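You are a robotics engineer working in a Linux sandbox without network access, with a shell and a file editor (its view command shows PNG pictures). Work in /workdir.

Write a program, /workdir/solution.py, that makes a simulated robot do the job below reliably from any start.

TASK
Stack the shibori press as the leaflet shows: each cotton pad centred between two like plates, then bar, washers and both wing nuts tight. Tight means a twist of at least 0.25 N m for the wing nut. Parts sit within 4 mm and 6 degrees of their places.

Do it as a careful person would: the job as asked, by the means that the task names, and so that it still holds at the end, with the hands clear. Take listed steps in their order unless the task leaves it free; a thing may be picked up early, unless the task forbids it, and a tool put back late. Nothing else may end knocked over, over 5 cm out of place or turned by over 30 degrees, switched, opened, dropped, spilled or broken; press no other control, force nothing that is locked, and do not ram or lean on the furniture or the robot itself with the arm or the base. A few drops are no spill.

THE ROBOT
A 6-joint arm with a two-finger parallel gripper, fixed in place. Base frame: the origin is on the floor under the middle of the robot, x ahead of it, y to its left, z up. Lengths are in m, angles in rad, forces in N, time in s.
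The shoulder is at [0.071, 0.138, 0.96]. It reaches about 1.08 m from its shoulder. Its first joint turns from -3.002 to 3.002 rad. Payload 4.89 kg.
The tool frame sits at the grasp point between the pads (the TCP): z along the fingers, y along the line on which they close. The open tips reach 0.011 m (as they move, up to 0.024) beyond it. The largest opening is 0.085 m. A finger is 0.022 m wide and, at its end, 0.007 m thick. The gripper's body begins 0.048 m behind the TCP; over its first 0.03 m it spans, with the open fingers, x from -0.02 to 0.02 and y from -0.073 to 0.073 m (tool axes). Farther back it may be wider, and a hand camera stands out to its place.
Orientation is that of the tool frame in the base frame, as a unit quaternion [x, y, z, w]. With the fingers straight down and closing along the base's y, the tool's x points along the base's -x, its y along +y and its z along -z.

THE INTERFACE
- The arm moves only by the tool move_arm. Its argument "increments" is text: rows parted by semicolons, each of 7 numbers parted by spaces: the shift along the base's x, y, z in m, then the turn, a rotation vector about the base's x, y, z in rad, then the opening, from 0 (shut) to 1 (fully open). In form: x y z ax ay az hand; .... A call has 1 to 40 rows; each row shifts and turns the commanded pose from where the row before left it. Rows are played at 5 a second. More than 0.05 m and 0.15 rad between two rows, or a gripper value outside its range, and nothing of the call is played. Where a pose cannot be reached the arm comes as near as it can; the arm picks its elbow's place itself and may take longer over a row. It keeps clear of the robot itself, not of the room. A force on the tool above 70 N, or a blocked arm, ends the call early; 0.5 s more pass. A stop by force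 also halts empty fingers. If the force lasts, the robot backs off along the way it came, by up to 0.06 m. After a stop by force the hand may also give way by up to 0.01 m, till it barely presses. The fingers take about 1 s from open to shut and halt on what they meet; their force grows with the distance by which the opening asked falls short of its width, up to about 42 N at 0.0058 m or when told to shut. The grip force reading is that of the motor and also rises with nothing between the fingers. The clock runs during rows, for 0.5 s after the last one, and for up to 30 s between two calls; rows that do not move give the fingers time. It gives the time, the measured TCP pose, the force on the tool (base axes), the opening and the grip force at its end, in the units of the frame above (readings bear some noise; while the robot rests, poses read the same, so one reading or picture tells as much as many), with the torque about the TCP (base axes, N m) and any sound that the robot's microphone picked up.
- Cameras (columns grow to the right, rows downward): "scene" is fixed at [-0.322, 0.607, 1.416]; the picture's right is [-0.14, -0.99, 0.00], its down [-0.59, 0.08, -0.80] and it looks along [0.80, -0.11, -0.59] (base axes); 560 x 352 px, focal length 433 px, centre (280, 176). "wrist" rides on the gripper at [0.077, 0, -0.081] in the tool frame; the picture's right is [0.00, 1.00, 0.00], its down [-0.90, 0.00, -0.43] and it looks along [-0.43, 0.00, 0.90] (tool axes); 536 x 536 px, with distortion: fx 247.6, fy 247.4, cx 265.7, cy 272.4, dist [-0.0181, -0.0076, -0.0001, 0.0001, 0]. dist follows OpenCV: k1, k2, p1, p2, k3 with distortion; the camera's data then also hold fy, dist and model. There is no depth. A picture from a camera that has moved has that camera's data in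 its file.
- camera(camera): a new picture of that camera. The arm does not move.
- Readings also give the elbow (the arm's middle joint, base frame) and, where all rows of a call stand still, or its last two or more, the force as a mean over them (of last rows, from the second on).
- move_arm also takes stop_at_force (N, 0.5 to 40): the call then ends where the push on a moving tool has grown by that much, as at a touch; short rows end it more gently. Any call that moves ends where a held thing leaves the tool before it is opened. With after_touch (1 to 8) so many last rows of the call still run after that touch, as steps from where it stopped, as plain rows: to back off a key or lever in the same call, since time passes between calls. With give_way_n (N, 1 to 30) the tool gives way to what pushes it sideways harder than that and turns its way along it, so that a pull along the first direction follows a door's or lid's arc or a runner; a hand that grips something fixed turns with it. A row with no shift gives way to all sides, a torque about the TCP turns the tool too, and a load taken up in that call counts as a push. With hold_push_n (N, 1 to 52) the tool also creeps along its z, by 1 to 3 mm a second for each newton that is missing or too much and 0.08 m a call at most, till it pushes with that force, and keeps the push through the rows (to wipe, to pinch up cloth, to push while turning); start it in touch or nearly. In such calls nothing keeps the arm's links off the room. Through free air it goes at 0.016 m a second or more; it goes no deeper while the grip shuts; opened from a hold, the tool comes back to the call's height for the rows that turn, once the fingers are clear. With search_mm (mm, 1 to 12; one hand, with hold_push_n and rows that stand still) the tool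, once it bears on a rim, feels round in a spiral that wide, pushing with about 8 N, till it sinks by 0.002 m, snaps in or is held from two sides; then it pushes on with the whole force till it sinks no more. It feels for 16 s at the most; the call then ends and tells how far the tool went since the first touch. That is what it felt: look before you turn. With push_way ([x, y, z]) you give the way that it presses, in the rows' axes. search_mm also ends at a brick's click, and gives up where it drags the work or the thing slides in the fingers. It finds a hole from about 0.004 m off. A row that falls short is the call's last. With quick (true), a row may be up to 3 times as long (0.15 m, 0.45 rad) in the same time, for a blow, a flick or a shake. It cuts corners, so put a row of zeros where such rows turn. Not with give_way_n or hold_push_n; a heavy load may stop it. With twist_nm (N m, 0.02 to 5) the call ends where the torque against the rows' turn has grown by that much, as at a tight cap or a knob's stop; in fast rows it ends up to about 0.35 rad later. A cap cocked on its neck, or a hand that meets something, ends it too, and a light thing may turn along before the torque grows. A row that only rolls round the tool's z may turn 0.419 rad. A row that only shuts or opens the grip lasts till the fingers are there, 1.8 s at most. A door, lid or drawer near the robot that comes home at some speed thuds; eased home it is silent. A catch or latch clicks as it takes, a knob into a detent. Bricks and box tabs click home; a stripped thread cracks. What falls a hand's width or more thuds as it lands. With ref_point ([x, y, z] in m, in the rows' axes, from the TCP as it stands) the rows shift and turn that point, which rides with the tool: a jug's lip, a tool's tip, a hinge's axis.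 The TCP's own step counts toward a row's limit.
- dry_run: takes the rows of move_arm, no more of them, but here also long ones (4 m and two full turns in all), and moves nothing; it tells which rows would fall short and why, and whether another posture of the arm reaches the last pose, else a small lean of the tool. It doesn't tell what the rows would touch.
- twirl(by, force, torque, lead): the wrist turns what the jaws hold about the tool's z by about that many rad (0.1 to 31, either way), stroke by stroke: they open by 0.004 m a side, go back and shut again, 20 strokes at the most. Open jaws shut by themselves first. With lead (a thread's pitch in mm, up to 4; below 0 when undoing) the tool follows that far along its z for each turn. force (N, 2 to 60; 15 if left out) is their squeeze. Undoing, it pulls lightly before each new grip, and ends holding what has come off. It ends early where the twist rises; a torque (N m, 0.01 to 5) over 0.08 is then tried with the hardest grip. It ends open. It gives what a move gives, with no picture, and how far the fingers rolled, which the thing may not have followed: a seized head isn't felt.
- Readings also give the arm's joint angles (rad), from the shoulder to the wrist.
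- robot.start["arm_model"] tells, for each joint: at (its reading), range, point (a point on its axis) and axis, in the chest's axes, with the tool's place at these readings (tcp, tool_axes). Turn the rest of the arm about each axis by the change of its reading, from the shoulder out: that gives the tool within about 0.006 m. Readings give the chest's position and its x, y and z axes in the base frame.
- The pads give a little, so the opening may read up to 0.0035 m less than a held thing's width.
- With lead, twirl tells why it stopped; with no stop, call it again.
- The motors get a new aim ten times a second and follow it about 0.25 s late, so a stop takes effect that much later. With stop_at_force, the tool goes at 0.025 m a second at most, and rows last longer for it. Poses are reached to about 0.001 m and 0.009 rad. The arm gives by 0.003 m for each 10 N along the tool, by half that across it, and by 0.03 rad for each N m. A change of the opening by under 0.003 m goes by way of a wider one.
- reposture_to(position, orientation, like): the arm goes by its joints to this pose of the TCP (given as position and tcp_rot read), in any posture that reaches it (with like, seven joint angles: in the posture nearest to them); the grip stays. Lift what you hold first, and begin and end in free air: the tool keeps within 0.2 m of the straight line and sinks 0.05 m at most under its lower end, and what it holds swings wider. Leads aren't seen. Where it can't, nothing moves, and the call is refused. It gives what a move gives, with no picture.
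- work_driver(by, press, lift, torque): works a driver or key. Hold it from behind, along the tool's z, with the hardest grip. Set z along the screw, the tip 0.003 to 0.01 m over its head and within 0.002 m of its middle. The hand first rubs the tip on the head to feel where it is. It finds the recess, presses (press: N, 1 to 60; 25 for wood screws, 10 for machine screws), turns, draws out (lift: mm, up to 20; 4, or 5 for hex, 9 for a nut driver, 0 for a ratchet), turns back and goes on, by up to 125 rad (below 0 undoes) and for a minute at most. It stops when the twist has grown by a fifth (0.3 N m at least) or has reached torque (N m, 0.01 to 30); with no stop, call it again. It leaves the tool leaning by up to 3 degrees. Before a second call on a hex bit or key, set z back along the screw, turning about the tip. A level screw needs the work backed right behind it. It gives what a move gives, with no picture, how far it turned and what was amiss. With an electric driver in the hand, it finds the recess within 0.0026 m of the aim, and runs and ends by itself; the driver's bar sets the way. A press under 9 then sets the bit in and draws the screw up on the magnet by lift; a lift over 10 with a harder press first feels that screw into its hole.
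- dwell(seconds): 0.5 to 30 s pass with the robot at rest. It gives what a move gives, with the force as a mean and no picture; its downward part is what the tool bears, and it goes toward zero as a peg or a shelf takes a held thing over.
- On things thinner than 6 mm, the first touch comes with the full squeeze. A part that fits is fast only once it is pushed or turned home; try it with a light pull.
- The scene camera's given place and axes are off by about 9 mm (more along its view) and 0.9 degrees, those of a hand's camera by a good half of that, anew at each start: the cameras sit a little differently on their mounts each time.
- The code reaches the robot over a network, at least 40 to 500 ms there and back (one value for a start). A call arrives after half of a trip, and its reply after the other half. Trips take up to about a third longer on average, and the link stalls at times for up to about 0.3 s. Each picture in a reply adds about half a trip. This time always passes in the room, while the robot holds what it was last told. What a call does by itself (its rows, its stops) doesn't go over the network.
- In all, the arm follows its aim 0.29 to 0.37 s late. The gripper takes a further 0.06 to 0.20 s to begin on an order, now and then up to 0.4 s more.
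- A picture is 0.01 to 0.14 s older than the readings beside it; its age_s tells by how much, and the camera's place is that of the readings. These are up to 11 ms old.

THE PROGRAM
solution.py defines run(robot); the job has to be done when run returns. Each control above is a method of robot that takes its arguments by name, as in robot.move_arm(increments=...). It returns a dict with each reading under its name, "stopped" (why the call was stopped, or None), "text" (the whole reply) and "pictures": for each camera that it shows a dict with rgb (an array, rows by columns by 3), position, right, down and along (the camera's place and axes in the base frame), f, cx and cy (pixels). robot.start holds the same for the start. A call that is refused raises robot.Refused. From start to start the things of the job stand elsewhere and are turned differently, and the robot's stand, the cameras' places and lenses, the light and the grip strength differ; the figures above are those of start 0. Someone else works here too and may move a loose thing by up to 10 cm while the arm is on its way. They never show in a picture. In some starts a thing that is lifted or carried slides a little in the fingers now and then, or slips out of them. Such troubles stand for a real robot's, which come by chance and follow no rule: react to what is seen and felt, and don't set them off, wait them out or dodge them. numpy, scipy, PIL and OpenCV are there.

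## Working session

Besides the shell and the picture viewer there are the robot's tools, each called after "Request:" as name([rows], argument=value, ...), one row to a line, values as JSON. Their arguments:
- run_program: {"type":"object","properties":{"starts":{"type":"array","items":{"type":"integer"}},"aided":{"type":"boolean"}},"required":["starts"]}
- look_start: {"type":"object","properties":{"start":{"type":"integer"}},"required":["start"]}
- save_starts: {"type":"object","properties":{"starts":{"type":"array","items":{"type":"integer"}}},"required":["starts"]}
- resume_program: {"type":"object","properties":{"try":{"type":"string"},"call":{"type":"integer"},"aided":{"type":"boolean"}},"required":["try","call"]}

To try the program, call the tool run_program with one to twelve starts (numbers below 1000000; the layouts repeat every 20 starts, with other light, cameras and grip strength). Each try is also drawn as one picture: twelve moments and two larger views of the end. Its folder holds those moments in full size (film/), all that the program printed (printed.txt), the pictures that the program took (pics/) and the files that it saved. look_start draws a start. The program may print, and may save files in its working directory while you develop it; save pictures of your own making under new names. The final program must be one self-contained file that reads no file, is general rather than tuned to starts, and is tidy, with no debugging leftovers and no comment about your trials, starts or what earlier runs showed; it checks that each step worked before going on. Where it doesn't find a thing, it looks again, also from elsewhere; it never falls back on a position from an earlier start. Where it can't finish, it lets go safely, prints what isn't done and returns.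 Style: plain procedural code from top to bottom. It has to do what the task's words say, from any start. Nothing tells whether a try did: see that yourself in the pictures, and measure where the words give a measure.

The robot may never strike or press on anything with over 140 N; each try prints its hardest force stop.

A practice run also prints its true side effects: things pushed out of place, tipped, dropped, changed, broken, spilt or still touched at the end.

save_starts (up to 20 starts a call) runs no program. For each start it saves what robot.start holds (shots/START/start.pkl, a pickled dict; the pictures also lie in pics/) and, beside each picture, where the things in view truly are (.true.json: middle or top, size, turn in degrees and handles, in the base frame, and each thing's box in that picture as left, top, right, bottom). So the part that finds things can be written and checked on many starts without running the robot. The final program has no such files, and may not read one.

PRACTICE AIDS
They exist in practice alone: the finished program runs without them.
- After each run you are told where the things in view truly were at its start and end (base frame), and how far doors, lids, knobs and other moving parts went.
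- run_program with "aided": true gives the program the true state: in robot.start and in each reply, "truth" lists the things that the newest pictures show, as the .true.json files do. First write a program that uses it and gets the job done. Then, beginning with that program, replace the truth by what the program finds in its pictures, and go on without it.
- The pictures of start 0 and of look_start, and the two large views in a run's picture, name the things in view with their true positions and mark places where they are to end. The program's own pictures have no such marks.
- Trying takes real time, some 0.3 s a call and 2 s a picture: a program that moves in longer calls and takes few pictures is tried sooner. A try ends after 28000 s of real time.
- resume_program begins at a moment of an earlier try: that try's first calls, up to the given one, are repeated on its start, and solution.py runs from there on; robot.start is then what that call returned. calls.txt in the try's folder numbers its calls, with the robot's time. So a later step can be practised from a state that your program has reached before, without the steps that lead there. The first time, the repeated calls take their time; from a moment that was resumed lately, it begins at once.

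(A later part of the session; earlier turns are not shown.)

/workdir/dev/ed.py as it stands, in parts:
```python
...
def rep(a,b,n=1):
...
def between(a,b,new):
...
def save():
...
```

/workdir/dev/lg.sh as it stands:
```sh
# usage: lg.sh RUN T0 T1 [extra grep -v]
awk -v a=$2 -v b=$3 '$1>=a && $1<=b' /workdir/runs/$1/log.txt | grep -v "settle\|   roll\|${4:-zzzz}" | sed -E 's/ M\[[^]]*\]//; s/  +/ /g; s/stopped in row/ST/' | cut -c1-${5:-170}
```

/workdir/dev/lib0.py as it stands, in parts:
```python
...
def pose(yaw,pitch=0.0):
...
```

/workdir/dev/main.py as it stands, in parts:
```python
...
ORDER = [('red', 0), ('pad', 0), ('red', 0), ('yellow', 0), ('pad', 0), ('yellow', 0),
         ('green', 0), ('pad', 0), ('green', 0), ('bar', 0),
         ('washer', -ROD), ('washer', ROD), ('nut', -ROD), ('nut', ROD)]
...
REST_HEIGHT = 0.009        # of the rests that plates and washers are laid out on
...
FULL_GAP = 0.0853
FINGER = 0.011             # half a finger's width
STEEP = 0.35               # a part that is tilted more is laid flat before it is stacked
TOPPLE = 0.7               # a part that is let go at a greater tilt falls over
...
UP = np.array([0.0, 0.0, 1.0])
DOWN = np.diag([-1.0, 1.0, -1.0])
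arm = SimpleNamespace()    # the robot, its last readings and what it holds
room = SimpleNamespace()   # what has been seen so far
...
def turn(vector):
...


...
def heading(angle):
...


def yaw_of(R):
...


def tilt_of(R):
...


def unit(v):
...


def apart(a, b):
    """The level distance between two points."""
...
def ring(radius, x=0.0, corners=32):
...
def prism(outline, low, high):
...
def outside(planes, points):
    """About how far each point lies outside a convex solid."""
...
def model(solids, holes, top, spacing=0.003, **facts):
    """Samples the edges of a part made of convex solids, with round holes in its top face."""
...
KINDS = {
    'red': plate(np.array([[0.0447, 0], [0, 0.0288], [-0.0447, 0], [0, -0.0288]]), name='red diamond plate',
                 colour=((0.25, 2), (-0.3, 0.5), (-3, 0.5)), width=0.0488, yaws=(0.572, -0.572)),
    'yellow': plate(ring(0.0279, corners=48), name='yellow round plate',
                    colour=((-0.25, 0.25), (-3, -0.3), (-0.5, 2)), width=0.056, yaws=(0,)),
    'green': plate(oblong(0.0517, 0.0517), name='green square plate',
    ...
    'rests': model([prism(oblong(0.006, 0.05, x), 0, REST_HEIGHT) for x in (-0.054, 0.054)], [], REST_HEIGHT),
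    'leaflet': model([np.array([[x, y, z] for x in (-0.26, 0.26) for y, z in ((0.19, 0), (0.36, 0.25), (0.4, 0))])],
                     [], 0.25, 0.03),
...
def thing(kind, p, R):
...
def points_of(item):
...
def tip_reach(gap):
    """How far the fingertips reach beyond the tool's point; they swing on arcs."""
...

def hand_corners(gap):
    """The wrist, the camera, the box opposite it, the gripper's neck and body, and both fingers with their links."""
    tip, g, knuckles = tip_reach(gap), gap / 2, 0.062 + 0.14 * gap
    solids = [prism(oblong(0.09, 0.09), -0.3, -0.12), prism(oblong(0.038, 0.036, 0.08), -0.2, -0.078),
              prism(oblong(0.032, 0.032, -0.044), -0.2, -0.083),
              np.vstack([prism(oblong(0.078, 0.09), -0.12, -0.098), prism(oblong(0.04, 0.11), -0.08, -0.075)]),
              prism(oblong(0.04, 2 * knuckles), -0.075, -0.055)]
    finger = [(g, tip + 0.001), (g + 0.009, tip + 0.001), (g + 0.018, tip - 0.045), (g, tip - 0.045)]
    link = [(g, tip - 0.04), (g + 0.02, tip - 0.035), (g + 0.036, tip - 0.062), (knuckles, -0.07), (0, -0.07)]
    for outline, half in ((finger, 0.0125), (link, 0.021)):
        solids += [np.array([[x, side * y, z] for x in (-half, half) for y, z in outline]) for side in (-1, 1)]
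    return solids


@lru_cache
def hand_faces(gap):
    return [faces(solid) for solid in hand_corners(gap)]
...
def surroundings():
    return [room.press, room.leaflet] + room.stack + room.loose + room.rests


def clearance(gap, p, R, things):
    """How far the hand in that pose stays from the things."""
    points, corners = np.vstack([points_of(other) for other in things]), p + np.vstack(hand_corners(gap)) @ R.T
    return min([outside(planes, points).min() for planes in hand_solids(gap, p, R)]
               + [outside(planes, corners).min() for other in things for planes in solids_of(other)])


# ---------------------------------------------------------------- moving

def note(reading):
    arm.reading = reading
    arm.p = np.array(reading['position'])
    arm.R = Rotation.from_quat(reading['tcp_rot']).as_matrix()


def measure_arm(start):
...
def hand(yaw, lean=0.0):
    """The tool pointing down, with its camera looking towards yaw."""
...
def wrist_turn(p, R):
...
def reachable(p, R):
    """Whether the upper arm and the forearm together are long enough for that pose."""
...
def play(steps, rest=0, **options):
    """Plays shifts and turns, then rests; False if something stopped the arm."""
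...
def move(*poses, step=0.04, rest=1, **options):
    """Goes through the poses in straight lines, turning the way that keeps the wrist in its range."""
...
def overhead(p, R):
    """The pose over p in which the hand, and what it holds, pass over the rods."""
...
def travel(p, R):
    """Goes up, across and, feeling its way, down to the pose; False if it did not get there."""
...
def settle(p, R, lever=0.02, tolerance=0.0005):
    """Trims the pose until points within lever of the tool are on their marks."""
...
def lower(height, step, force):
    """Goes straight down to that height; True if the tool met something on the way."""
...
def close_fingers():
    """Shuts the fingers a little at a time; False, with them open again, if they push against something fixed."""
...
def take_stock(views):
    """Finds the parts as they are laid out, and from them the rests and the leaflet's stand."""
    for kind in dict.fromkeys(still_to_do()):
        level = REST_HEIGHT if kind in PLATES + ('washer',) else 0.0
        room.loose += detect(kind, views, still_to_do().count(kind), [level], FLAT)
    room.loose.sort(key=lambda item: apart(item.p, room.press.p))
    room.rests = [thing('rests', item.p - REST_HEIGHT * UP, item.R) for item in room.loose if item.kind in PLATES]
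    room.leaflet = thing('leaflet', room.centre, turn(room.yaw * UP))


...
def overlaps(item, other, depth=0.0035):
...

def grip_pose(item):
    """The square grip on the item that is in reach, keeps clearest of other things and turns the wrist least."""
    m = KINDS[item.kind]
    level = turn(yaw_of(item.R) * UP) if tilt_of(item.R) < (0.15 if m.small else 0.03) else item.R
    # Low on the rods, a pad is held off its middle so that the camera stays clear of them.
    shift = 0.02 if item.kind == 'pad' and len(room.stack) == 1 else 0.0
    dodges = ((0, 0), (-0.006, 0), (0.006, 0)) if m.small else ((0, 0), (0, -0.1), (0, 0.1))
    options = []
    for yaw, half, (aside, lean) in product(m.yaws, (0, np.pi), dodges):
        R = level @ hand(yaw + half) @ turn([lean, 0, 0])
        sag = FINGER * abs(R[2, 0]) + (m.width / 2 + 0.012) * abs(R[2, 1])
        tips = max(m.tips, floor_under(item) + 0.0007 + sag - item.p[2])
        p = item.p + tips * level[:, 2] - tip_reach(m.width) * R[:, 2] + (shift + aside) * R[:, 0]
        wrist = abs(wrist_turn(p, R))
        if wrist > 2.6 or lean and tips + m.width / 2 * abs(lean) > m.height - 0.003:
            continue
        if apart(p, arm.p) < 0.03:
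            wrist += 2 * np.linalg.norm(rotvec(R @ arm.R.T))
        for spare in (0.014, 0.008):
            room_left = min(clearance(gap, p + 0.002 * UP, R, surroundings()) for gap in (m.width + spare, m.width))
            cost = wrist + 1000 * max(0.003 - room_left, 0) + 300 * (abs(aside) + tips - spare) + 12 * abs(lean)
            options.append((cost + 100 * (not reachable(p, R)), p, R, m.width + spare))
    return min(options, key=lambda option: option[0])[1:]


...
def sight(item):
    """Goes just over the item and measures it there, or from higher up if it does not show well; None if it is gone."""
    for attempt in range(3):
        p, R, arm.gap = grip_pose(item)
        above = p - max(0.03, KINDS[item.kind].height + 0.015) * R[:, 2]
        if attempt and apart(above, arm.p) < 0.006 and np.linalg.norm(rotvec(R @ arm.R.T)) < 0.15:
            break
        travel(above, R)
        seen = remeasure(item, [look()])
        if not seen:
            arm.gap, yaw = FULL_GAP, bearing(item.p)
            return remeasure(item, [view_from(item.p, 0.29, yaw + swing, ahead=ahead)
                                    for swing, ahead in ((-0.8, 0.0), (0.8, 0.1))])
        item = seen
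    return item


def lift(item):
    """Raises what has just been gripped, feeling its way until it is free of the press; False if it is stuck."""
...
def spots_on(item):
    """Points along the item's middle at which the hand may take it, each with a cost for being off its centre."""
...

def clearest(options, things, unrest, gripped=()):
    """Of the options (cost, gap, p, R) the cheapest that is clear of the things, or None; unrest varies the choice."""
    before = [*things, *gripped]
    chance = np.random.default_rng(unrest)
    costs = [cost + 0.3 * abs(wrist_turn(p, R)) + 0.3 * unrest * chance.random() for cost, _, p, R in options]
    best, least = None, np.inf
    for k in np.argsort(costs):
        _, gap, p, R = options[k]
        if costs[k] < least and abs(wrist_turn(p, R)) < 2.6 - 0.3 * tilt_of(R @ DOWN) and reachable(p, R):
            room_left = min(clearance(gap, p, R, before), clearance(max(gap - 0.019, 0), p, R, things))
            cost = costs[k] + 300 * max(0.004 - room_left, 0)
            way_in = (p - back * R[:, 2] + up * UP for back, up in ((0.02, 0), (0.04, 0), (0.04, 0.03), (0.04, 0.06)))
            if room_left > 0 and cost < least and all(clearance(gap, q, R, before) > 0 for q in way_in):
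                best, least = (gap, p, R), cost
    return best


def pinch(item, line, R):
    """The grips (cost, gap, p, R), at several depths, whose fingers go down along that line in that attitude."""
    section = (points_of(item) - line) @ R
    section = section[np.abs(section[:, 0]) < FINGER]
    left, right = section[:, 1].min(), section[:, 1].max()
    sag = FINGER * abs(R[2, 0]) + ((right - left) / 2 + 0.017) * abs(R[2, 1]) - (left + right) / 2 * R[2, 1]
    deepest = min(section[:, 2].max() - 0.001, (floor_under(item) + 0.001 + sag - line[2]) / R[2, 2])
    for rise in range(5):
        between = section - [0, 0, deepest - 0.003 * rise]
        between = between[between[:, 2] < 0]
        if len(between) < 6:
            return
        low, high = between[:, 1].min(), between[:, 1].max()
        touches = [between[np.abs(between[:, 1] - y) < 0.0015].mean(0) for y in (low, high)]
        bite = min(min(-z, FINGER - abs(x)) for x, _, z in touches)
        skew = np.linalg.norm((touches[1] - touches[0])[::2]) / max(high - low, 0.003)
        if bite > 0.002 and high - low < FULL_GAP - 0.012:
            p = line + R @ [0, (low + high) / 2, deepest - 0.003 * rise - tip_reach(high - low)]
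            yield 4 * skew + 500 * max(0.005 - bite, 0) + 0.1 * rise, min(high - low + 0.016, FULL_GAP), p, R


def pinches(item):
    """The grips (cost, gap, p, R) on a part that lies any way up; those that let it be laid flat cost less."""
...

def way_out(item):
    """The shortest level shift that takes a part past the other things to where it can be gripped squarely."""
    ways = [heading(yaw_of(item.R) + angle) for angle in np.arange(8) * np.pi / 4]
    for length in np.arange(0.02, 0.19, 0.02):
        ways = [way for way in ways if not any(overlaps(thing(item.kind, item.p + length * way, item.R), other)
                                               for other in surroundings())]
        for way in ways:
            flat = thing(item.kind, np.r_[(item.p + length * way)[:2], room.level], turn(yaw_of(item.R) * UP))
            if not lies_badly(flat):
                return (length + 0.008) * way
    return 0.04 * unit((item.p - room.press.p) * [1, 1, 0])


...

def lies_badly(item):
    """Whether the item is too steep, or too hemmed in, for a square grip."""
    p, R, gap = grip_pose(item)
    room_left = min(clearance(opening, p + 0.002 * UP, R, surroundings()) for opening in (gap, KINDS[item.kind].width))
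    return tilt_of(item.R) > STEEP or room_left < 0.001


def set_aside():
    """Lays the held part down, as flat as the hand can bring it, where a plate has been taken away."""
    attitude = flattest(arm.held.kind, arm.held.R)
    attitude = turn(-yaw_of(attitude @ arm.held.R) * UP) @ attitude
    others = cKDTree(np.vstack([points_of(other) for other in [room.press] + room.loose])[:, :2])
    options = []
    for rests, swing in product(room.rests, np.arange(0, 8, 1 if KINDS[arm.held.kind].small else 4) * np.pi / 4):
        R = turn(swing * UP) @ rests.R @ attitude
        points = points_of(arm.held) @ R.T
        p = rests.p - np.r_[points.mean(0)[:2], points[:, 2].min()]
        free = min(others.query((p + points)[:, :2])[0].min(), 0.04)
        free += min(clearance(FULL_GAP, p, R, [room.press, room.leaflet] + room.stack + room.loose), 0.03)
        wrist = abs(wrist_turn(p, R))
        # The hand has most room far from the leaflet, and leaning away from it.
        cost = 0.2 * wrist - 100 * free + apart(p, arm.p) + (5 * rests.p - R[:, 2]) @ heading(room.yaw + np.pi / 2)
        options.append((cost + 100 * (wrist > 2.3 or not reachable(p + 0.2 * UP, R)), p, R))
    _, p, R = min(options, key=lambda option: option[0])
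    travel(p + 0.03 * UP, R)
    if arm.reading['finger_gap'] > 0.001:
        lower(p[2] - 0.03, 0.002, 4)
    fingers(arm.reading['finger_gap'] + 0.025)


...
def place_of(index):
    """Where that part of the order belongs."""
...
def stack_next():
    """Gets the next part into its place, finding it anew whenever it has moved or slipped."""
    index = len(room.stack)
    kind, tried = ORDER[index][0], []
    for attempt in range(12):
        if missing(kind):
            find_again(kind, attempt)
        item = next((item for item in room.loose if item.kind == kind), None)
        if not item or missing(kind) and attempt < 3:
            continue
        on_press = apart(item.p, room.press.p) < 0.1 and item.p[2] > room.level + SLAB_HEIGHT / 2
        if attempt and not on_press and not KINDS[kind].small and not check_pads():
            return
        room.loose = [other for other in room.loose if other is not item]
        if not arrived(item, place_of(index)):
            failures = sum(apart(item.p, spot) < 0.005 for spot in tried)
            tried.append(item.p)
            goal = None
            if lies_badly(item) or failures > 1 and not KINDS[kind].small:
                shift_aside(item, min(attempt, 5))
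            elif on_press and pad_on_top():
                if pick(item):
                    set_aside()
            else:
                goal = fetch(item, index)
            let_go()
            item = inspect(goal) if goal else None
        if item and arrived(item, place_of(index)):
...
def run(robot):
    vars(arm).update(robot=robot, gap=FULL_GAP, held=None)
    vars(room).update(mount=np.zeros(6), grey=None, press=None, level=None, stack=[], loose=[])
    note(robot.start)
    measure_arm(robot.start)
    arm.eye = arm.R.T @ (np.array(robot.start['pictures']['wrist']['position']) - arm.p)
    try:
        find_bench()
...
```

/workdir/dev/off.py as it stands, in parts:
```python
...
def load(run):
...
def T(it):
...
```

```bash
cd /workdir; cat dev/tail.py dev/drop.py dev/off.py dev/ed.py dev/resume.py dev/b4.py dev/t23.py dev/u4.py
```

```text
# ---- development logging
import pickle as _pk, time as _tm
np.set_printoptions(suppress=True, linewidth=220, precision=1)
_views = []
_lines = []
def _t(it):
    if it is None: return 'None'
    return '%s(%.1f %.1f %.1f y%.1f t%.1f s%.2f)' % (it.kind, *(it.p * 1e3), np.degrees(yaw_of(it.R)), np.degrees(tilt_of(it.R)), it.support)
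def _log(*a):
    _lines.append(' '.join(['%6.1f' % arm.reading['clock'], *map(str, a)]))
def _hook(name, after):
    f = globals()[name]
    def g(*a, **k):
        r = f(*a, **k); after(r, *a, **k); return r
    globals()[name] = g
def _state():
    r = arm.reading
    return 'p%s F%s M%s gap%.1f %s' % (arm.p * 1e3, np.array(r['contact_force']), r['moment'], r['finger_gap'] * 1e3, (r['stopped'] or '')[:60])
def _held():
    h = arm.held
    return 'none' if not h else '%s rot%s' % (h.p * 1e3, np.degrees(rotvec(DOWN @ h.R)))
def _look(r, *a, **k):
    c = SimpleNamespace(**vars(r)); c.image = np.clip(np.round(r.image), 0, 255).astype(np.uint8)
    _views.append(c); _log('   pic', len(_views) - 1)
_hook('look', _look)
_hook('find_bench', lambda r: _log('bench', room.centre * 1e3, np.degrees(room.yaw)))
_hook('calibrate', lambda r: _log('mount', room.mount * 1e3, 'bench', room.centre * 1e3))
_hook('find_press', lambda r, v, o: _log('PRESS', _t(room.press)))
_hook('take_stock', lambda r, v: _log('STOCK', *map(_t, room.loose)))
_hook('confirmed', lambda r, it, v, o=(): _log('   conf', _t(it), r) if len(v) <= 4 and room.press else None)
_hook('pick', lambda r, it: _log('pick' if r else 'PICK FAILED', _t(it), _state(), _held()))
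_hook('measure_held', lambda r: _log('  held' if r else '  HELD NOT SEEN', _held(), r and 's%.2f' % r.held.support))
_hook('press_unmoved', lambda r, v, o: None if r else _log('  PRESS MOVED'))
_hook('settle', lambda r, p, R, *a, **k: _log('   settle', (p - arm.p) * 1e3, np.degrees(rotvec(R @ arm.R.T)), _state()))
_hook('lower', lambda r, *a: _log('   lower', r, _state()))
_hook('enter_rods', lambda r, *a, **k: _log('  entered' if r else '  NOT ENTERED', _state()))
_hook('place', lambda r, i: _log('place' if r else 'PLACE FAILED', i, _state(), 'z-goal %.1f' % ((held_part().p[2] - place_of(i).p[2]) * 1e3)))
_hook('inspect', lambda r, g: _log('inspect', len(room.stack), _t(r), None if r is None else (room.press.R.T @ (r.p - g.p) * 1e3, bool(in_place(r, g)))))
_hook('twist', lambda r: _log('   twist %.3f wrist %.2f' % (r, wrist_turn(arm.p, arm.R))))
_hook('roll', lambda r, a, *b, **k: _log('   roll %.2f w%.2f' % (a, wrist_turn(arm.p, arm.R)), _state()) if a < 0 else None)
_hook('run_down', lambda r, n, *a: _log('run_down', _t(n), _state()))
_hook('tighten', lambda r, n, *a: _log('tighten', r, _t(n), _state()))
_hook('find_again', lambda r, k, n: _log('AGAIN', k, n, *map(_t, room.loose)))
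_hook('lumps', lambda r, k, v, c, h, cell: _log('  lumps', k, [(len(p), p.mean(0) * 1e3) for p in r]))
_hook('identify', lambda r, k, v, s, h: _log('  EXAMINE', k, s * 1e3, len(_views) - 4, _t(r), [_t(x) for x in h]))
_hook('close_fingers', lambda r: None if r else _log('  CLOSE FAILED', _state()))
_hook('clearest', lambda r, o, t, u, g=(): _log('  clearest', len(o), r and (round(r[0] * 1e3), r[1] * 1e3, r[2][:, 2] * 100)))
_hook('check_pads', lambda r: _log('check_pads', r, len(room.stack)))
_hook('pad_in_place', lambda r, i, v: _log('  pad_in_place', i, r))
_hook('take_off', lambda r: _log('take_off', len(room.stack)))
_hook('way_out', lambda r, i: _log('  way_out', r * 1e3))
for _n in ('grip_nut', 'set_aside', 'regrip', 'shift_aside', 'drag'):
    _hook(_n, lambda r, *a, _n=_n: _log(_n, r, _state()))
_hook('play', lambda r, *a, **k: _log('   STOP', arm.reading['stopped'][:100]) if not r and not k else None)
_hook('note', lambda r, reading: _log('   SOUND', reading.get('sound')) if reading.get('sound') else None)
_hook('note', lambda r, reading: _log('   SHORT', [v[:90] for k, v in reading.items() if 'out of reach' in k]) if any('out of reach' in k for k in reading) else None)
def _pads(views):
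    out = []
    for i in (1, 4, 7):
        if i < len(room.stack):
            g = place_of(i); p = thing('pad', g.p, g.R)
            fit([p], views, FLAT, [room.press] + room.stack[:i] + room.stack[i + 1:], reaches=(5, 3, 2, 2))
            out.append('%s %.1f s%.2f' % ((g.R.T @ (p.p - g.p) * 1e3)[:2], np.degrees(wrap(yaw_of(p.R) - yaw_of(g.R))), p.support))
    return out
_hook('pad_in_place', lambda r, i, v: _log('  PADS', *_pads(v)) if i == 1 else None)
_hook('tighten_both', lambda r: _log('  PADS END', *_pads(views_around(room.press.p, 0))))
_run = run
def run(robot):
    try:
        _run(robot)
    finally:
        open('log.txt', 'w').write('\n'.join(_lines) + '\n')
        _pk.dump(dict(views=_views, room=vars(room), arm={k: v for k, v in vars(arm).items() if k != 'robot'}), open('log.pkl', 'wb'))
        print([l[:22] for l in _lines if 'DROPPED' in l])
        print('end', arm.reading['clock'], [l[:24] for l in _lines if 'FAILED' in l or 'NOT ' in l or 'MOVED' in l][:8])


# ---- practice only: let parts fall on the way
_drops = dict(_DROPS)
_rng = None
_RANDOM = globals().get('_RANDOM', 0)
_P = np.array([0.6, 1, 0.6, 0.6, 1, 0.6, 0.6, 1, 0.6, 2, 2.5, 2.5, 2.5, 2.5])
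_place0 = place
def place(index):
    global _rng
    if _rng is None:
        _rng = np.random.default_rng(_SEED + int(abs(room.press.p[0]) * 1e6) % 1000)
        for k in _rng.choice(14, _RANDOM, replace=False, p=_P / _P.sum()): _drops[k] = 1
    if _drops.get(index, 0) > 0:
        _drops[index] -= 1
        p, R = tool_for(place_of(index), room.level + ROD_HEIGHT + 0.02)
        f = _rng.uniform(*_SPAN)
        a, b = overhead(arm.p, arm.R), overhead(p, R)
        q = a[0] + max(f, 0) * (b[0] - a[0])
        w = wrist_turn(*a) + max(f, 0) * (wrist_turn(*b) - wrist_turn(*a))
        real = play
        def cut(steps, rest=0, **k):
            rows = [[*st, 0.0] for st in steps]
            for r in rows[-1:]: r[6] = min(1, (arm.reading['finger_gap'] + 0.008) / FULL_GAP)
            rows = rows[-39:] + [[0] * 6 + [rows[-1][6]]]
            note(arm.robot.move_arm(increments='; '.join(' '.join('%.6f' % v for v in r) for r in rows)))
            return False
        move(a)
        globals()['play'] = cut
        try: move((q, turn((bearing(q) + w - yaw_of(a[1] @ DOWN)) * UP) @ a[1]))
        finally: globals()['play'] = real
        fingers(0)
        _log('DROPPED', index, 'f%.2f' % f, arm.p * 1e3)
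        return False
    return _place0(index)
import sys,pickle,re,numpy as np,cv2
sys.path.insert(0,'/workdir/dev')
import main as M
from main import *
np.set_printoptions(suppress=True,linewidth=220,precision=1)
def load(run):
    d=pickle.load(open(f'/workdir/runs/{run}/log.pkl','rb'))
    for v in d['views']: v.image=v.image.astype(np.float32)
    vars(room).update(d['room']); vars(arm).update(d['arm'])
    return d['views'],open(f'/workdir/runs/{run}/log.txt' if __import__('os').path.exists(f'/workdir/runs/{run}/log.txt') else f'/workdir/runs/{run}/printed.txt').read().split('\n')
def T(it):
    if it is None: return 'None'
    return '%s(%.1f %.1f %.1f y%.1f t%.1f s%.2f)' % (it.kind, *(it.p * 1e3), np.degrees(yaw_of(it.R)), np.degrees(tilt_of(it.R)), it.support)
def draw(view,items=(),others=(),z=2,box=None,at=None):
    im=cv2.resize(np.clip(view.image,0,255).astype(np.uint8),None,fx=z,fy=z,interpolation=cv2.INTER_CUBIC)
    allu=[]
    for it in items:
        P,Tn=visible_edges(view,it,others)
        if len(P)==0: continue
        G,o,w=edge_offsets(view,P,Tn,2)
        for u,oo,ww in zip(pixels(view,P),o,w):
            u=(u+0.5)*z-0.5; allu.append(u)
            cv2.circle(im,(int(u[0]*16),int(u[1]*16)),14,(0,255,255) if ww>0.3 and abs(oo)<0.7 else (255,0,255),-1,cv2.LINE_AA,4)
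    if at is not None: allu=[(pixels(view,np.array(at))+0.5)*z]
    if box and allu:
        c=(np.min(allu,0)+np.max(allu,0))/2
        im=cv2.getRectSubPix(im,box,tuple(float(x) for x in np.round(c)+0.5))
    elif box: im=np.zeros((box[1],box[0],3),np.uint8)
    return im[::-1,::-1]
def sheet(ims,cols,name='/workdir/dev/a.png'):
    ims=list(ims)
    while len(ims)%cols: ims.append(np.zeros_like(ims[0]))
    cv2.imwrite(name,np.vstack([np.hstack(ims[i:i+cols]) for i in range(0,len(ims),cols)])[...,::-1])
s=open('/workdir/dev/main.py').read()
def rep(a,b,n=1):
    global s
    assert s.count(a)>=1,a
    assert n==0 or s.count(a)==n,(a,s.count(a))
    s=s.replace(a,b)
def between(a,b,new):
    global s
    i=s.index(a); j=s.index(b,i); s=s[:i]+new+s[j:]
def save():
    open('/workdir/dev/main.py','w').write(s)
    for k,l in enumerate(s.split('\n')):
        if len(l)>120: print('long',k+1,l[:60])
"""usage: resume.py RUN BODYFILE [extra files] -> solution.py that restores the state saved by RUN and runs body()"""
import sys,pickle,base64,re
run,body=sys.argv[1:3]
d=pickle.load(open(f'/workdir/runs/{run}/log.pkl','rb'))
stock=[l for l in open(f'/workdir/runs/{run}/log.txt') if 'STOCK' in l][0]
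items=[(k,float(a)/1e3,float(b)/1e3,float(c)/1e3,float(y)) for k,a,b,c,y in re.findall(r'(\w+)\((\S+) (\S+) (\S+) y(\S+)',stock)]
blob=base64.b64encode(pickle.dumps(dict(room=d['room'],arm=d['arm'],stock=items))).decode()
src=open('/workdir/dev/main.py').read()
src+='''

import pickle as _p0, base64 as _b0
_STATE=_p0.loads(_b0.b64decode(%r))
def _rewind(n):
    stock=[thing(k,[a,b,c],turn(np.radians(y)*UP)) for k,a,b,c,y in _STATE['stock']]
    room.rests=[thing('rests',[*i.p[:2],room.level],i.R) for i in stock if i.kind in PLATES]; room.leaflet=thing('leaflet',room.centre,turn(room.yaw*UP))
    room.stack=room.stack[:n]
    stock.sort(key=lambda i: apart(i.p,room.press.p))
    for k,_ in ORDER[:n]: stock.pop([i.kind for i in stock].index(k))
    room.loose=stock
'''%blob+open(body).read()+'''
def run(robot):
    vars(room).update(_STATE['room']); vars(arm).update(_STATE['arm']); arm.robot=robot; arm.held=None
    note(robot.start); arm.gap=arm.reading['finger_gap']
    try: body()
    except RuntimeError as e: print(e); _log('ERROR',e)
'''
for f in sys.argv[3:]: src+=open(f).read()
src+=open('/workdir/dev/tail.py').read()
open('/workdir/solution.py','w').write(src)
def body():
    room.loose=[x for x in room.loose if tilt_of(x.R)<STEEP]
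    spot=np.array([0.363,0.555,0.76])
    for yaw in (None,0.0,1.6,3.1,0.8,-1.4):
        if yaw is not None:
            item=room.loose.pop(0)
            if not pick(item): break
            rests=sorted(room.rests,key=lambda r:r.p@heading(room.yaw+np.pi/2))[int(abs(yaw*10))%4]
            y=room.yaw+np.pi/2+yaw
            lean=-0.9
            if abs(wrap(y-bearing(rests.p)))>2.2: y+=np.pi; lean=0.68
            R=hand(y,lean); p=rests.p+0.032*UP
            travel(p+0.03*UP,R); lower(p[2],0.003,4)
            if lean>0: 
                fingers(0.05); move((p-0.012*R[:,0]*[1,1,0],R))
            else: fingers(0.06)
            let_go(); spot=rests.p; _log('TOPPLED',yaw)
        for trial in range(4):
            examine('nut',spot,[],0)
            if tilt_of(room.loose[0].R)<STEEP: break
            item=room.loose.pop(0)
            shift_aside(item,trial); let_go(); spot=arm.p
from off import *
import glob,os
for f in sorted(glob.glob('/workdir/runs/014_*/log.pkl')+glob.glob('/workdir/runs/020_*/log.pkl')):
    run=f.split('/')[-2]
    V,L=load(run); del V
    stock=[l for l in L if 'STOCK' in l][0]
    items=[thing(k,np.array([a,b,c],float)/1e3,turn(np.radians(float(y))*UP)) for k,a,b,c,y in re.findall(r'(\w+)\((\S+) (\S+) (\S+) y(\S+)',stock)]
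    room.rests=[thing('rests',[*i.p[:2],room.level],i.R) for i in items if i.kind in PLATES]; room.leaflet=thing('leaflet',room.centre,turn(room.yaw*UP))
    items.sort(key=lambda i: apart(i.p,room.press.p)); room.loose=items; room.stack=[]; out=[]
    arm.p=np.array([0,0,2.])
    for i,(k,_) in enumerate(ORDER):
        it=[x for x in room.loose if x.kind==k]
        if not it: break
        it=it[0]; room.loose=[x for x in room.loose if x is not it]
        p,R,g=grip_pose(it)
        cs=[(clearance(g,p+0.002*UP,R,[o])*1e3,o.kind,o) for o in surroundings()]
        c=min(cs,key=lambda c:c[0])
        if c[0]<8:
            pts=points_of(c[2]); per=[outside(pl,pts).min()*1e3 for pl in hand_solids(g,p+0.002*UP,R)]
            print(run,i,k,'gap%.0f'%(g*1e3),'%.1f'%c[0],c[1],np.array(per), (it.p-room.press.p)@room.press.R*1e3)
        room.stack.append(place_of(i))
from off import *
import time
V,L=load('026_start54'); del V
room.loose=[x for x in room.loose if tilt_of(x.R)<STEEP]
def lying(yaw,roll,at=(0.363,0.555)):
    R=turn(yaw*UP)@turn([roll,0,0]); it=thing('nut',[*at,0],R); it.p[2]=room.level-points_of(it)[:,2].min(); return it
if __name__=='__main__':
  for roll in (2.11,1.6):
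    for yaw in np.radians([134,160,44,-46]):
        it=lying(yaw,roll); t=time.time()
        o=pinches(it); rows={}
        for c,g,p,R in o:
            res=tilt_of(flattest('nut',R.T@it.R)@R.T@it.R); lean=np.arcsin(-R[2,0]) 
            key=(round(lean,2),round(np.degrees(res)/10)*10,round(g*1e3/10)*10)
            if abs(wrist_turn(p,R))<2.6-0.3*abs(lean) and (key not in rows or c<rows[key]): rows[key]=c
        print(roll,round(np.degrees(yaw)),' '.join('l%.2f/r%d/g%d:%.1f'%(*k,v) for k,v in sorted(rows.items(),key=lambda kv:kv[1])[:7]))
```

```bash
cd /workdir; ls runs | tail -14; sh dev/lg.sh 029_start52 1210 1420 'pic\|settle' 220 | head -40; echo; sh dev/lg.sh 029_start65 1140 1300 'pic\|settle' 220 | head -30; echo;  sh dev/lg.sh 029_start63 1325 1500 'pic\|settle' 220 | head -30
```

```text
027_start54
028_start58
029_start51
029_start52
029_start53
029_start54
029_start58
029_start61
029_start62
029_start63
029_start64
029_start65
029_start66
029_start69
1216.9 DROPPED 11 f0.87 [573.7 388.4 950.5]
1216.9 PLACE FAILED 11 p[573.7 388.4 950.5] F[0.2 0.2 0.6] gap0.0 z-goal 52.4
1235.7 conf washer(542.1 354.8 748.3 y-38.7 t0.0 s0.80) True
1235.7 EXAMINE washer [573.4 389.3 953.1] 89 washer(542.1 354.8 748.3 y-38.7 t0.0 s0.80) []
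1235.7 clearest 0 None
1235.7 way_out [-27.8 -3.1 0. ]
1235.7 clearest 40 None
1235.7 clearest 40 None
1235.7 drag None p[493.9 435.9 954.6] F[ 0.7 -0.8 -0.3] gap85.3 
1235.7 shift_aside None p[493.9 435.9 954.6] F[ 0.7 -0.8 -0.3] gap85.3 
1266.8 conf washer(527.6 459.4 874.3 y-39.6 t0.0 s0.74) True
1266.8 conf washer(542.2 354.7 748.3 y-45.7 t0.0 s0.65) True
1266.8 EXAMINE washer [493.9 435.9 954.6] 93 washer(542.2 354.7 748.3 y-45.7 t0.0 s0.65) []
1266.8 clearest 0 None
1266.8 way_out [-20. -19.6 0. ]
1266.8 clearest 40 None
1266.8 clearest 40 None
1266.8 drag None p[401.5 459.9 955.2] F[0.3 0.1 0.3] gap85.3 
1266.8 shift_aside None p[401.5 459.9 955.2] F[0.3 0.1 0.3] gap85.3 
1294.5 conf washer(527.9 459.3 874.3 y-50.1 t0.0 s0.71) True
1294.5 conf washer(499.0 539.1 753.6 y-33.9 t42.4 s0.37) False
1294.5 conf washer(269.2 466.7 740.9 y-35.5 t46.9 s0.34) False
1294.5 conf washer(421.4 463.9 741.3 y-50.8 t27.9 s0.24) False
1294.5 conf washer(492.3 531.5 739.0 y-26.5 t67.4 s0.35) False
1294.5 conf washer(272.0 468.2 756.7 y-59.2 t25.4 s0.21) False
1294.5 EXAMINE washer [401.5 459.9 955.2] 97 None []
1350.5 conf washer(542.1 354.8 748.3 y-54.4 t0.0 s0.82) True
1350.5 EXAMINE washer [579. 412.2 748.3] 107 washer(542.1 354.8 748.3 y-54.4 t0.0 s0.82) []
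1350.5 AGAIN washer 3 washer(542.1 354.8 748.3 y-54.4 t0.0 s0.82) nut(316.2 642.0 748.3 y-44.8 t0.0 s0.61) nut(365.8 691.6 748.3 y-45.4 t0.0 s0.63)
1350.5 clearest 0 None
1350.5 way_out [-22.8 -16.3 0. ]
1350.5 clearest 40 None
1350.5 clearest 40 None
1350.5 drag None p[497.9 459.4 956.5] F[-0.4 0.4 0.2] gap85.3 
1350.5 shift_aside None p[497.9 459.4 956.5] F[-0.4 0.4 0.2] gap85.3 
1381.4 conf washer(542.4 354.8 748.3 y-44.7 t0.0 s0.69) True
1381.4 EXAMINE washer [497.9 459.4 956.5] 111 washer(542.4 354.8 748.3 y-44.7 t0.0 s0.69) []
1381.4 clearest 0 None
1381.4 way_out [-19.7 -19.9 0. ]
1381.4 clearest 40 None

1146.8 DROPPED 11 f0.84 [471.7 503.4 956.7]
1146.8 PLACE FAILED 11 p[471.7 503.4 956.7] F[-1.4 -0.4 0. ] gap0.0 z-goal 57.5
1163.3 conf washer(485.0 663.0 759.2 y-47.9 t57.8 s0.26) False
1163.3 conf washer(469.3 507.5 771.2 y-44.3 t0.0 s0.39) False
1163.3 conf washer(467.5 598.7 875.2 y-42.3 t0.0 s0.73) True
1163.3 conf washer(483.4 486.3 771.2 y-34.4 t0.0 s0.18) False
1163.3 conf washer(481.9 661.1 749.2 y-45.0 t0.0 s0.18) False
1163.3 conf washer(597.5 563.8 746.0 y-42.7 t48.3 s0.34) False
1163.3 EXAMINE washer [471.7 503.4 956.7] 100 None []
1229.2 conf washer(467.4 598.5 875.2 y-46.8 t0.0 s0.81) True
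1229.2 conf washer(469.4 506.6 773.2 y-52.0 t6.9 s0.48) True
1229.2 EXAMINE washer [501.7 538.3 749.2] 110 washer(469.4 506.6 773.2 y-52.0 t6.9 s0.48) []
1229.2 AGAIN washer 1 washer(469.4 506.6 773.2 y-52.0 t6.9 s0.48) nut(253.7 777.1 749.2 y40.5 t0.0 s0.61) nut(210.1 747.7 749.2 y-45.0 t0.0 s0.63)
1229.2 clearest 437 None
1229.2 way_out [-37.8 -29.5 0. ]
1229.2 clearest 40 None
1229.2 clearest 40 None
1229.2 drag None p[411.5 561.1 957.6] F[-1.4 0.4 0.4] gap84.9 
1229.2 shift_aside None p[411.5 561.1 957.6] F[-1.4 0.4 0.4] gap84.9 
1269.8 conf washer(498.0 664.8 741.1 y-41.9 t62.0 s0.73) True
1269.8 conf washer(470.1 506.0 771.2 y-31.6 t0.0 s0.46) True
1269.8 EXAMINE washer [411.5 561.1 957.6] 114 washer(470.1 506.0 771.2 y-31.6 t0.0 s0.46) []
1269.8 clearest 432 None
1269.8 way_out [-46.7 -11.1 0. ]
1269.8 clearest 40 None
1269.8 clearest 40 None
1269.8 drag None p[322.2 583.7 958.5] F[-0.6 -0.7 0.3] gap84.9 
1269.8 shift_aside None p[322.2 583.7 958.5] F[-0.6 -0.7 0.3] gap84.9 

1332.0 DROPPED 13 f0.80 [544. 590.6 949.1]
1332.0 PLACE FAILED 13 p[544. 590.6 949.1] F[-0.6 0.5 0.9] gap0.0 z-goal 38.7
1350.3 lumps nut [(83, array([527.7, 644. , 781.7]))]
1350.3 conf nut(526.4 639.3 770.2 y48.4 t0.0 s0.60) True
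1350.3 EXAMINE nut [543.9 590.7 954.2] 96 nut(526.4 639.3 770.2 y48.4 t0.0 s0.60) []
1350.3 clearest 1674 None
1350.3 way_out [-4.1 67.9 0. ]
1350.3 clearest 80 None
1350.3 clearest 80 None
1350.3 drag None p[462.1 634.7 956.6] F[0.1 0.1 0. ] gap85.2 
1350.3 shift_aside None p[462.1 634.7 956.6] F[0.1 0.1 0. ] gap85.2 
1394.7 lumps nut [(43, array([536.8, 649.7, 783.1]))]
1394.7 conf nut(526.8 638.7 770.2 y51.1 t0.0 s0.63) True
1394.7 EXAMINE nut [462.1 634.7 956.6] 100 nut(526.8 638.7 770.2 y51.1 t0.0 s0.63) []
1394.7 clearest 1674 None
1394.7 way_out [55.2 68.5 0. ]
1394.7 clearest 80 None
1394.7 clearest 80 None
1394.7 drag None p[373.6 659.5 954.7] F[-0.9 -1. -0.5] gap85.2 
1394.7 shift_aside None p[373.6 659.5 954.7] F[-0.9 -1. -0.5] gap85.2 
1437.8 lumps nut [(344, array([527.2, 644.2, 783. ]))]
1437.8 conf nut(526.6 638.9 770.2 y48.3 t0.0 s0.60) True
1437.8 EXAMINE nut [373.6 659.5 954.7] 104 nut(526.6 638.9 770.2 y48.3 t0.0 s0.60) []
1437.8 clearest 1674 None
1437.8 way_out [-4. 67.9 0. ]
1437.8 clearest 80 None
1437.8 clearest 80 None
1437.8 drag None p[308.2 723.7 955.8] F[-0.1 -0.5 1.1] gap85.2 
1437.8 shift_aside None p[308.2 723.7 955.8] F[-0.1 -0.5 1.1] gap85.2 
1482.0 lumps nut []
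```

```bash
cd /workdir/dev; cp main.py main_v6.py; cat > e12.py <<'EOF'
from ed import *
# pegs
rep("""    'leaflet': model(""","""    'peg': model([prism(ring(0.007, corners=12), 0, REST_HEIGHT), prism(ring(0.003, corners=6), 0, 0.014)], [], 0.014),
    'leaflet': model(""")
rep("return [room.press, room.leaflet] + room.stack + room.loose + room.rests\n","return [room.press, room.leaflet] + room.stack + room.loose + room.rests + room.pegs\n")
rep("""from them the rests and the leaflet's stand.""","""from them the rests, the pegs and the leaflet's stand.""")
rep("""    room.leaflet = thing(""","""    room.pegs = [thing('peg', item.p - REST_HEIGHT * UP, item.R) for item in room.loose if item.kind == 'washer']
    room.leaflet = thing(""")
# memory of tried grips
rep("""def grip_pose(item):""","""def times_tried(p, R):
    \"\"\"How often the hand has gone for the present part in about that pose.\"\"\"
    return sum(np.linalg.norm(p - q) < 0.012 and abs(R[:, 1] @ Q[:, 1]) > 0.9 and R[:, 2] @ Q[:, 2] > 0.97
               for q, Q in arm.tried)


def grip_pose(item):""")
rep("options.append((cost + 100 * (not reachable(p, R)), p, R, m.width + spare))","options.append((cost + 2 * times_tried(p, R) + 100 * (not reachable(p, R)), p, R, m.width + spare))")
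rep("""    p, R, arm.gap = grip_pose(item)
    ready =""","""    p, R, arm.gap = grip_pose(item)
    arm.tried.append((p, R))
    ready =""")
between("def clearest(","def pinch(",'''def clearest(options, things, gripped=()):
    """Of the options (cost, gap, p, R) the cheapest that is clear of the things, or None; untried ones come first."""
    before = [*things, *gripped]
    costs = [cost + 0.3 * abs(wrist_turn(p, R)) + 2 * times_tried(p, R) for cost, _, p, R in options]
    best, least = None, np.inf
    for k in np.argsort(costs):
        _, gap, p, R = options[k]
        if costs[k] < least and abs(wrist_turn(p, R)) < 2.6 - 0.3 * tilt_of(R @ DOWN) and reachable(p, R):
            room_left = clearance(gap, p, R, before)
            if room_left > 0 and gap > 0:
                room_left = min(room_left, clearance(max(gap - 0.019, 0), p, R, things))
            cost = costs[k] + 300 * max(0.004 - room_left, 0)
            way_in = (p - back * R[:, 2] + up * UP for back, up in ((0.02, 0), (0.04, 0), (0.04, 0.03), (0.04, 0.06)))
            if room_left > 0 and cost < least and all(clearance(gap, q, R, before) > 0 for q in way_in):
                best, least = (gap, p, R), cost
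    return best


''')
between("def way_out(","def lies_badly(",'''def touches(item):
    """The poses (cost, gap, p, R) in which the lowest point of the shut fingertips is just over the part."""
    points, spots, yaw = points_of(item), spots_on(item), yaw_of(item.R)
    if KINDS[item.kind].small:
        middle, yaw = points.mean(0), yaw_of(room.press.R)
        rim = [points[np.argmax(points @ heading(yaw + angle))] for angle in np.arange(8) * np.pi / 4]
        spots = [(middle, 0)] + [(middle + 0.7 * (point - middle), 0.6) for point in rim]
    options = []
    for spot, cost in spots:
        over = np.r_[spot[:2], points[np.linalg.norm((points - spot)[:, :2], axis=1) < 0.03, 2].max() + 0.003]
        for swing, lean, side in product(np.arange(8) * np.pi / 4, (0, -0.3, 0.3, -0.6, 0.6), (0, -0.3, 0.3, -0.6, 0.6)):
            R = hand(yaw + swing, lean) @ turn([side, 0, 0])
            corner = np.r_[-np.sign(R[2, :2].round(3)) * [FINGER, FINGERTIP], tip_reach(0)]
            options.append((cost + abs(lean) + abs(side), 0, over - R @ corner, R))
    return options


def way_out(item):
    """The shortest level shift that takes a part past the other things to where it can be gripped squarely."""
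    yaw, depth = (yaw_of(room.press.R), 0.002) if KINDS[item.kind].small else (yaw_of(item.R), 0.0035)
    ways = [heading(yaw + angle) for angle in np.arange(8) * np.pi / 4]
    for length in np.arange(0.01, 0.19, 0.01):
        ways = [way for way in ways if not any(overlaps(thing(item.kind, item.p + length * way, item.R), other, depth)
                                               for other in surroundings())]
        for way in ways:
            flat = thing(item.kind, np.r_[(item.p + length * way)[:2], room.level], turn(yaw_of(item.R) * UP))
            if not lies_badly(flat):
                return (length + 0.008) * way
    return 0.04 * unit((item.p - room.press.p) * [1, 1, 0])


def reach_in(gap, p, R):
    """Brings the fingers, along their own line, to a pose among other things; False if they do not get there."""
    arm.gap = gap
    arm.tried.append((p, R))
    if travel(p - 0.04 * R[:, 2], R):
        move((p - 0.008 * R[:, 2], R), step=0.005, stop_at_force=6)
        settle(p - 0.008 * R[:, 2], R, tolerance=0.0008)
        move((p, R), step=0.003, stop_at_force=6)
    return np.linalg.norm(arm.p - p) < 0.006


def drag(item):
    """Presses the shut fingertips on a part that is too hemmed in to be gripped, and draws it out."""
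    shift, options = way_out(item), touches(item)
    passed = [thing(other.kind, other.p - s * shift, other.R) for other in surroundings() for s in (0, 0.3, 0.6, 1)]
    choice = clearest(options, passed) or clearest(options, surroundings())
    if not choice:
        travel(*overhead(item.p, arm.R))
    elif reach_in(*choice) and lower(arm.p[2] - 0.025, 0.002, 4):
        count = int(np.ceil(np.linalg.norm(shift) / 0.012))
        for step in [np.zeros(3)] + [shift / count] * count:
            pushed = play([np.r_[step / 3, 0, 0, 0]] * 3, hold_push_n=6, push_way=[0, 0, -1])
            if not pushed or np.hypot(*arm.reading['contact_force'][:2]) > 11:
                break
        move((arm.p + 0.004 * UP, arm.R), step=0.002)


def shift_aside(item):
    """Takes a part that lies badly to a free spot, or at least draws it out to where it can be gripped."""
    choice = clearest(pinches(item), surroundings(), [item])
    if not choice:
        return drag(item)
    if reach_in(*choice) and close_fingers():
        arm.held = thing(item.kind, arm.R.T @ (item.p - arm.p), arm.R.T @ item.R)
        free = move((arm.p - 0.04 * arm.R[:, 2], arm.R), step=0.005, stop_at_force=10) and lift(item)
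        if free and arm.reading['finger_gap'] > 0.001:
            set_aside()


''')
rep("STEEP = 0.35 ","FINGERTIP = 0.007          # a finger's thickness at its end\nSTEEP = 0.35 ")
rep("""    kind, tried = ORDER[index][0], []
""","""    kind, spots, arm.tried = ORDER[index][0], [], []
""")
rep("""            failures = sum(apart(item.p, spot) < 0.005 for spot in tried)
            tried.append(item.p)
""","""            failures = sum(apart(item.p, spot) < 0.005 for spot in spots)
            spots.append(item.p)
""")
rep("""failures > 1 and not KINDS[kind].small:
                shift_aside(item, min(attempt, 5))""","""failures > (2 if KINDS[kind].small else 1):
                shift_aside(item)""")
rep("gap=FULL_GAP, held=None)","gap=FULL_GAP, held=None, tried=[])")
save()
EOF
python3 e12.py; sed -i 's/lambda r, o, t, u, g=()/lambda r, o, t, g=()/' tail.py; sed -i "s/_hook('way_out'/_hook('reach_in', lambda r, *a: _log('  reach_in', r, _state()))\n_hook('way_out'/" tail.py
cat > v1.py <<'EOF'
from off import *
import time
def setup(run,n=None):
    V,L=load(run); del V
    stock=[l for l in L if 'STOCK' in l][0]
    items=[thing(k,np.array([a,b,c],float)/1e3,turn(np.radians(float(y))*UP)) for k,a,b,c,y in re.findall(r'(\w+)\((\S+) (\S+) (\S+) y(\S+)',stock)]
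    room.pegs=[thing('peg',[*i.p[:2],room.level],i.R) for i in items if i.kind=='washer']
    arm.tried=[]; arm.p=np.array([0,0,2.])
    if n is not None:
        room.stack=[place_of(i) for i in range(n)]
        items.sort(key=lambda i: apart(i.p,room.press.p))
        for k,_ in ORDER[:n+1]: items.pop([i.kind for i in items].index(k))
        room.loose=items
def plan(item):
    t=time.time()
    if not lies_badly(item): return 'square',None,time.time()-t
    c=clearest(pinches(item),surroundings(),[item])
    if c: return 'pinch',c,time.time()-t
    shift,options=way_out(item),touches(item)
    passed=[thing(o.kind,o.p-s*shift,o.R) for o in surroundings() for s in (0,0.3,0.6,1)]
    c=clearest(options,passed)
    if c: return 'drag %s'%(shift@room.press.R*1e3),c,time.time()-t
    c=clearest(options,surroundings())
    return ('drag2 %s'%(shift@room.press.R*1e3) if c else 'NONE'),c,time.time()-t
def show(item):
    how,c,t=plan(item)
    P=room.press
    print(item.kind,(item.p-P.p)@P.R*1e3,'y%.0f t%.0f'%(np.degrees(yaw_of(P.R.T@item.R)),np.degrees(tilt_of(item.R))),how,c and ('z',c[2][:,2]@P.R*100,'y',c[2][:,1]@P.R*100,'tip',(c[1]+tip_reach(c[0])*c[2][:,2]-item.p)@P.R*1e3,'room %.1f'%(clearance(*c,surroundings())*1e3)),'%.1fs'%t,flush=True)
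if __name__=='__main__':
  for run,n,k,p,y in (('029_start52',11,'washer',(542.1,354.8,748.3),-38),('029_start65',11,'washer',(470.1,506,771.2),-31),('029_start63',13,'nut',(526.4,639.3,770.2),48.4)):
    setup(run,n); show(thing(k,np.array(p)/1e3,turn(np.radians(y)*UP)))
EOF
python3 v1.py
```

```text
long 1176         for swing, lean, side in product(np.arange(8) * np.p
washer [ 11.6 -67.2  -0. ] y4 t0 drag [-19.8 -19.8   0. ] ('z', array([ -0. ,  29.6, -95.5]), 'y', array([ 0. , 95.5, 29.6]), 'tip', array([-0.2, -1.7,  8.1]), 'room 5.3') 19.1s
washer [ 12.5 -43.4  22. ] y29 t0 drag [ -0. -48.   0.] ('z', array([   0.,   -0., -100.]), 'y', array([-100.,   -0.,   -0.]), 'tip', array([ 0.2, -8.4,  6. ]), 'room 3.0') 38.4s
nut [-64.9  32.3  22. ] y93 t0 drag [-0. 78. -0.] ('z', array([ 56.5,  -0. , -82.5]), 'y', array([-82.5,  -0. , -56.5]), 'tip', array([ 3.6, 13.1, 27. ]), 'room 6.5') 27.6s
```

```bash
cd /workdir/dev; cat > e13.py <<'EOF'
from ed import *
between("def clearance(","# ---------------------------------------------------------------- moving",'''def clearance(gap, p, R, things):
    """How far the hand in that pose stays from the things, up to 0.03 m."""
    corners, least = p + np.vstack(hand_corners(round(gap, 3))) @ R.T, 0.03
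    points = (np.vstack([points_of(other) for other in things]) - p) @ R
    for solid, planes in zip(hand_corners(round(gap, 3)), hand_faces(round(gap, 3))):
        near = ((points > solid.min(0) - least) & (points < solid.max(0) + least)).all(1)
        least = outside(planes, points[near]).min(initial=least)
    for other in things:
        near = np.linalg.norm(corners - other.p, axis=1) < KINDS[other.kind].radius + least
        for planes in KINDS[other.kind].planes if near.any() else ():
            least = outside(planes, (corners[near] - other.p) @ other.R).min(initial=least)
    return least


''')
rep("def hand_corners(gap):","@lru_cache\ndef hand_corners(gap):")
rep("""        for swing, lean, side in product(np.arange(8) * np.pi / 4, (0, -0.3, 0.3, -0.6, 0.6), (0, -0.3, 0.3, -0.6, 0.6)):
""","""        for swing, lean, side in product(np.arange(8) * np.pi / 4, *[(0, -0.3, 0.3, -0.6, 0.6)] * 2):
""")
rep("free += min(clearance(FULL_GAP, p, R, [room.press, room.leaflet] + room.stack + room.loose), 0.03)","free += clearance(FULL_GAP, p, R, [room.press, room.leaflet] + room.stack + room.loose)")
save()
EOF
python3 e13.py; python3 -m cProfile -s cumtime v1.py | head -40 | cut -c1-200
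```

```text
washer [ 11.6 -67.2  -0. ] y4 t0 drag [-19.8 -19.8   0. ] ('z', array([ -0. ,  29.6, -95.5]), 'y', array([ 0. , 95.5, 29.6]), 'tip', array([-0.2, -1.7,  8.1]), 'room 5.3') 11.5s
washer [ 12.5 -43.4  22. ] y29 t0 drag [ -0. -48.   0.] ('z', array([   0.,   -0., -100.]), 'y', array([-100.,   -0.,   -0.]), 'tip', array([ 0.2, -8.4,  6. ]), 'room 3.0') 17.3s
nut [-64.9  32.3  22. ] y93 t0 drag [-0. 78. -0.] ('z', array([ 56.5,  -0. , -82.5]), 'y', array([-82.5,  -0. , -56.5]), 'tip', array([ 3.6, 13.1, 27. ]), 'room 6.5') 14.4s
         7272645 function calls (7246923 primitive calls) in 48.539 seconds

   Ordered by: cumulative time

   ncalls  tottime  percall  cumtime  percall filename:lineno(function)
    396/1    0.012    0.000   48.545   48.545 {built-in method builtins.exec}
        1    0.000    0.000   48.545   48.545 v1.py:1(<module>)
        3    0.004    0.001   43.256   14.419 v1.py:25(show)
        3    0.003    0.001   43.227   14.409 v1.py:14(plan)
     6750   15.383    0.002   38.646    0.006 main.py:243(clearance)
       63    0.004    0.000   22.504    0.357 main.py:1244(lies_badly)
       63    0.118    0.002   21.924    0.348 main.py:1006(grip_pose)
        3    0.003    0.001   21.452    7.151 main.py:1191(way_out)
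44386/36386    0.056    0.000   21.220    0.001 {built-in method builtins.min}
     6954    0.059    0.000   20.569    0.003 main.py:1025(<genexpr>)
        6    0.123    0.021   19.116    3.186 main.py:1117(clearest)
  1050451   14.153    0.000   14.153    0.000 {method 'reduce' of 'numpy.ufunc' objects}
    60750    0.099    0.000   10.776    0.000 {method 'all' of 'numpy.ndarray' objects}
    60750    0.072    0.000   10.676    0.000 _methods.py:66(_all)
       57    0.014    0.000    4.583    0.080 __init__.py:1(<module>)
   221171    2.115    0.000    3.658    0.000 main.py:111(outside)
   202785    3.200    0.000    3.200    0.000 main.py:206(points_of)
        3    0.137    0.046    3.190    1.063 v1.py:3(setup)
        3    0.045    0.015    3.049    1.016 off.py:6(load)
   215881    1.416    0.000    2.705    0.000 _linalg.py:2623(norm)
    18801    2.193    0.000    2.193    0.000 {method 'astype' of 'numpy.ndarray' objects}
    490/1    0.014    0.000    2.099    2.099 <frozen importlib._bootstrap>:1349(_find_and_load)
    489/1    0.005    0.000    2.099    2.099 <frozen importlib._bootstrap>:1304(_find_and_load_unlocked)
    470/1    0.008    0.000    2.094    2.094 <frozen importlib._bootstrap>:911(_load_unlocked)
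    382/1    0.006    0.000    2.094    2.094 <frozen importlib._bootstrap_external>:1017(exec_module)
   1162/3    0.006    0.000    2.094    0.698 <frozen importlib._bootstrap>:480(_call_with_frames_removed)
        1    0.000    0.000    2.092    2.092 off.py:1(<module>)
   288276    0.264    0.000    1.890    0.000 {method 'max' of 'numpy.ndarray' objects}
     4474    0.185    0.000    1.835    0.000 main.py:292(reachable)
   288482    0.149    0.000    1.626    0.000 _methods.py:41(_amax)
   366/40    0.002    0.000    1.545    0.039 <frozen importlib._bootstrap>:1398(_handle_fromlist)
        2    0.001    0.000    1.492    0.746 main.py:1(<module>)
```

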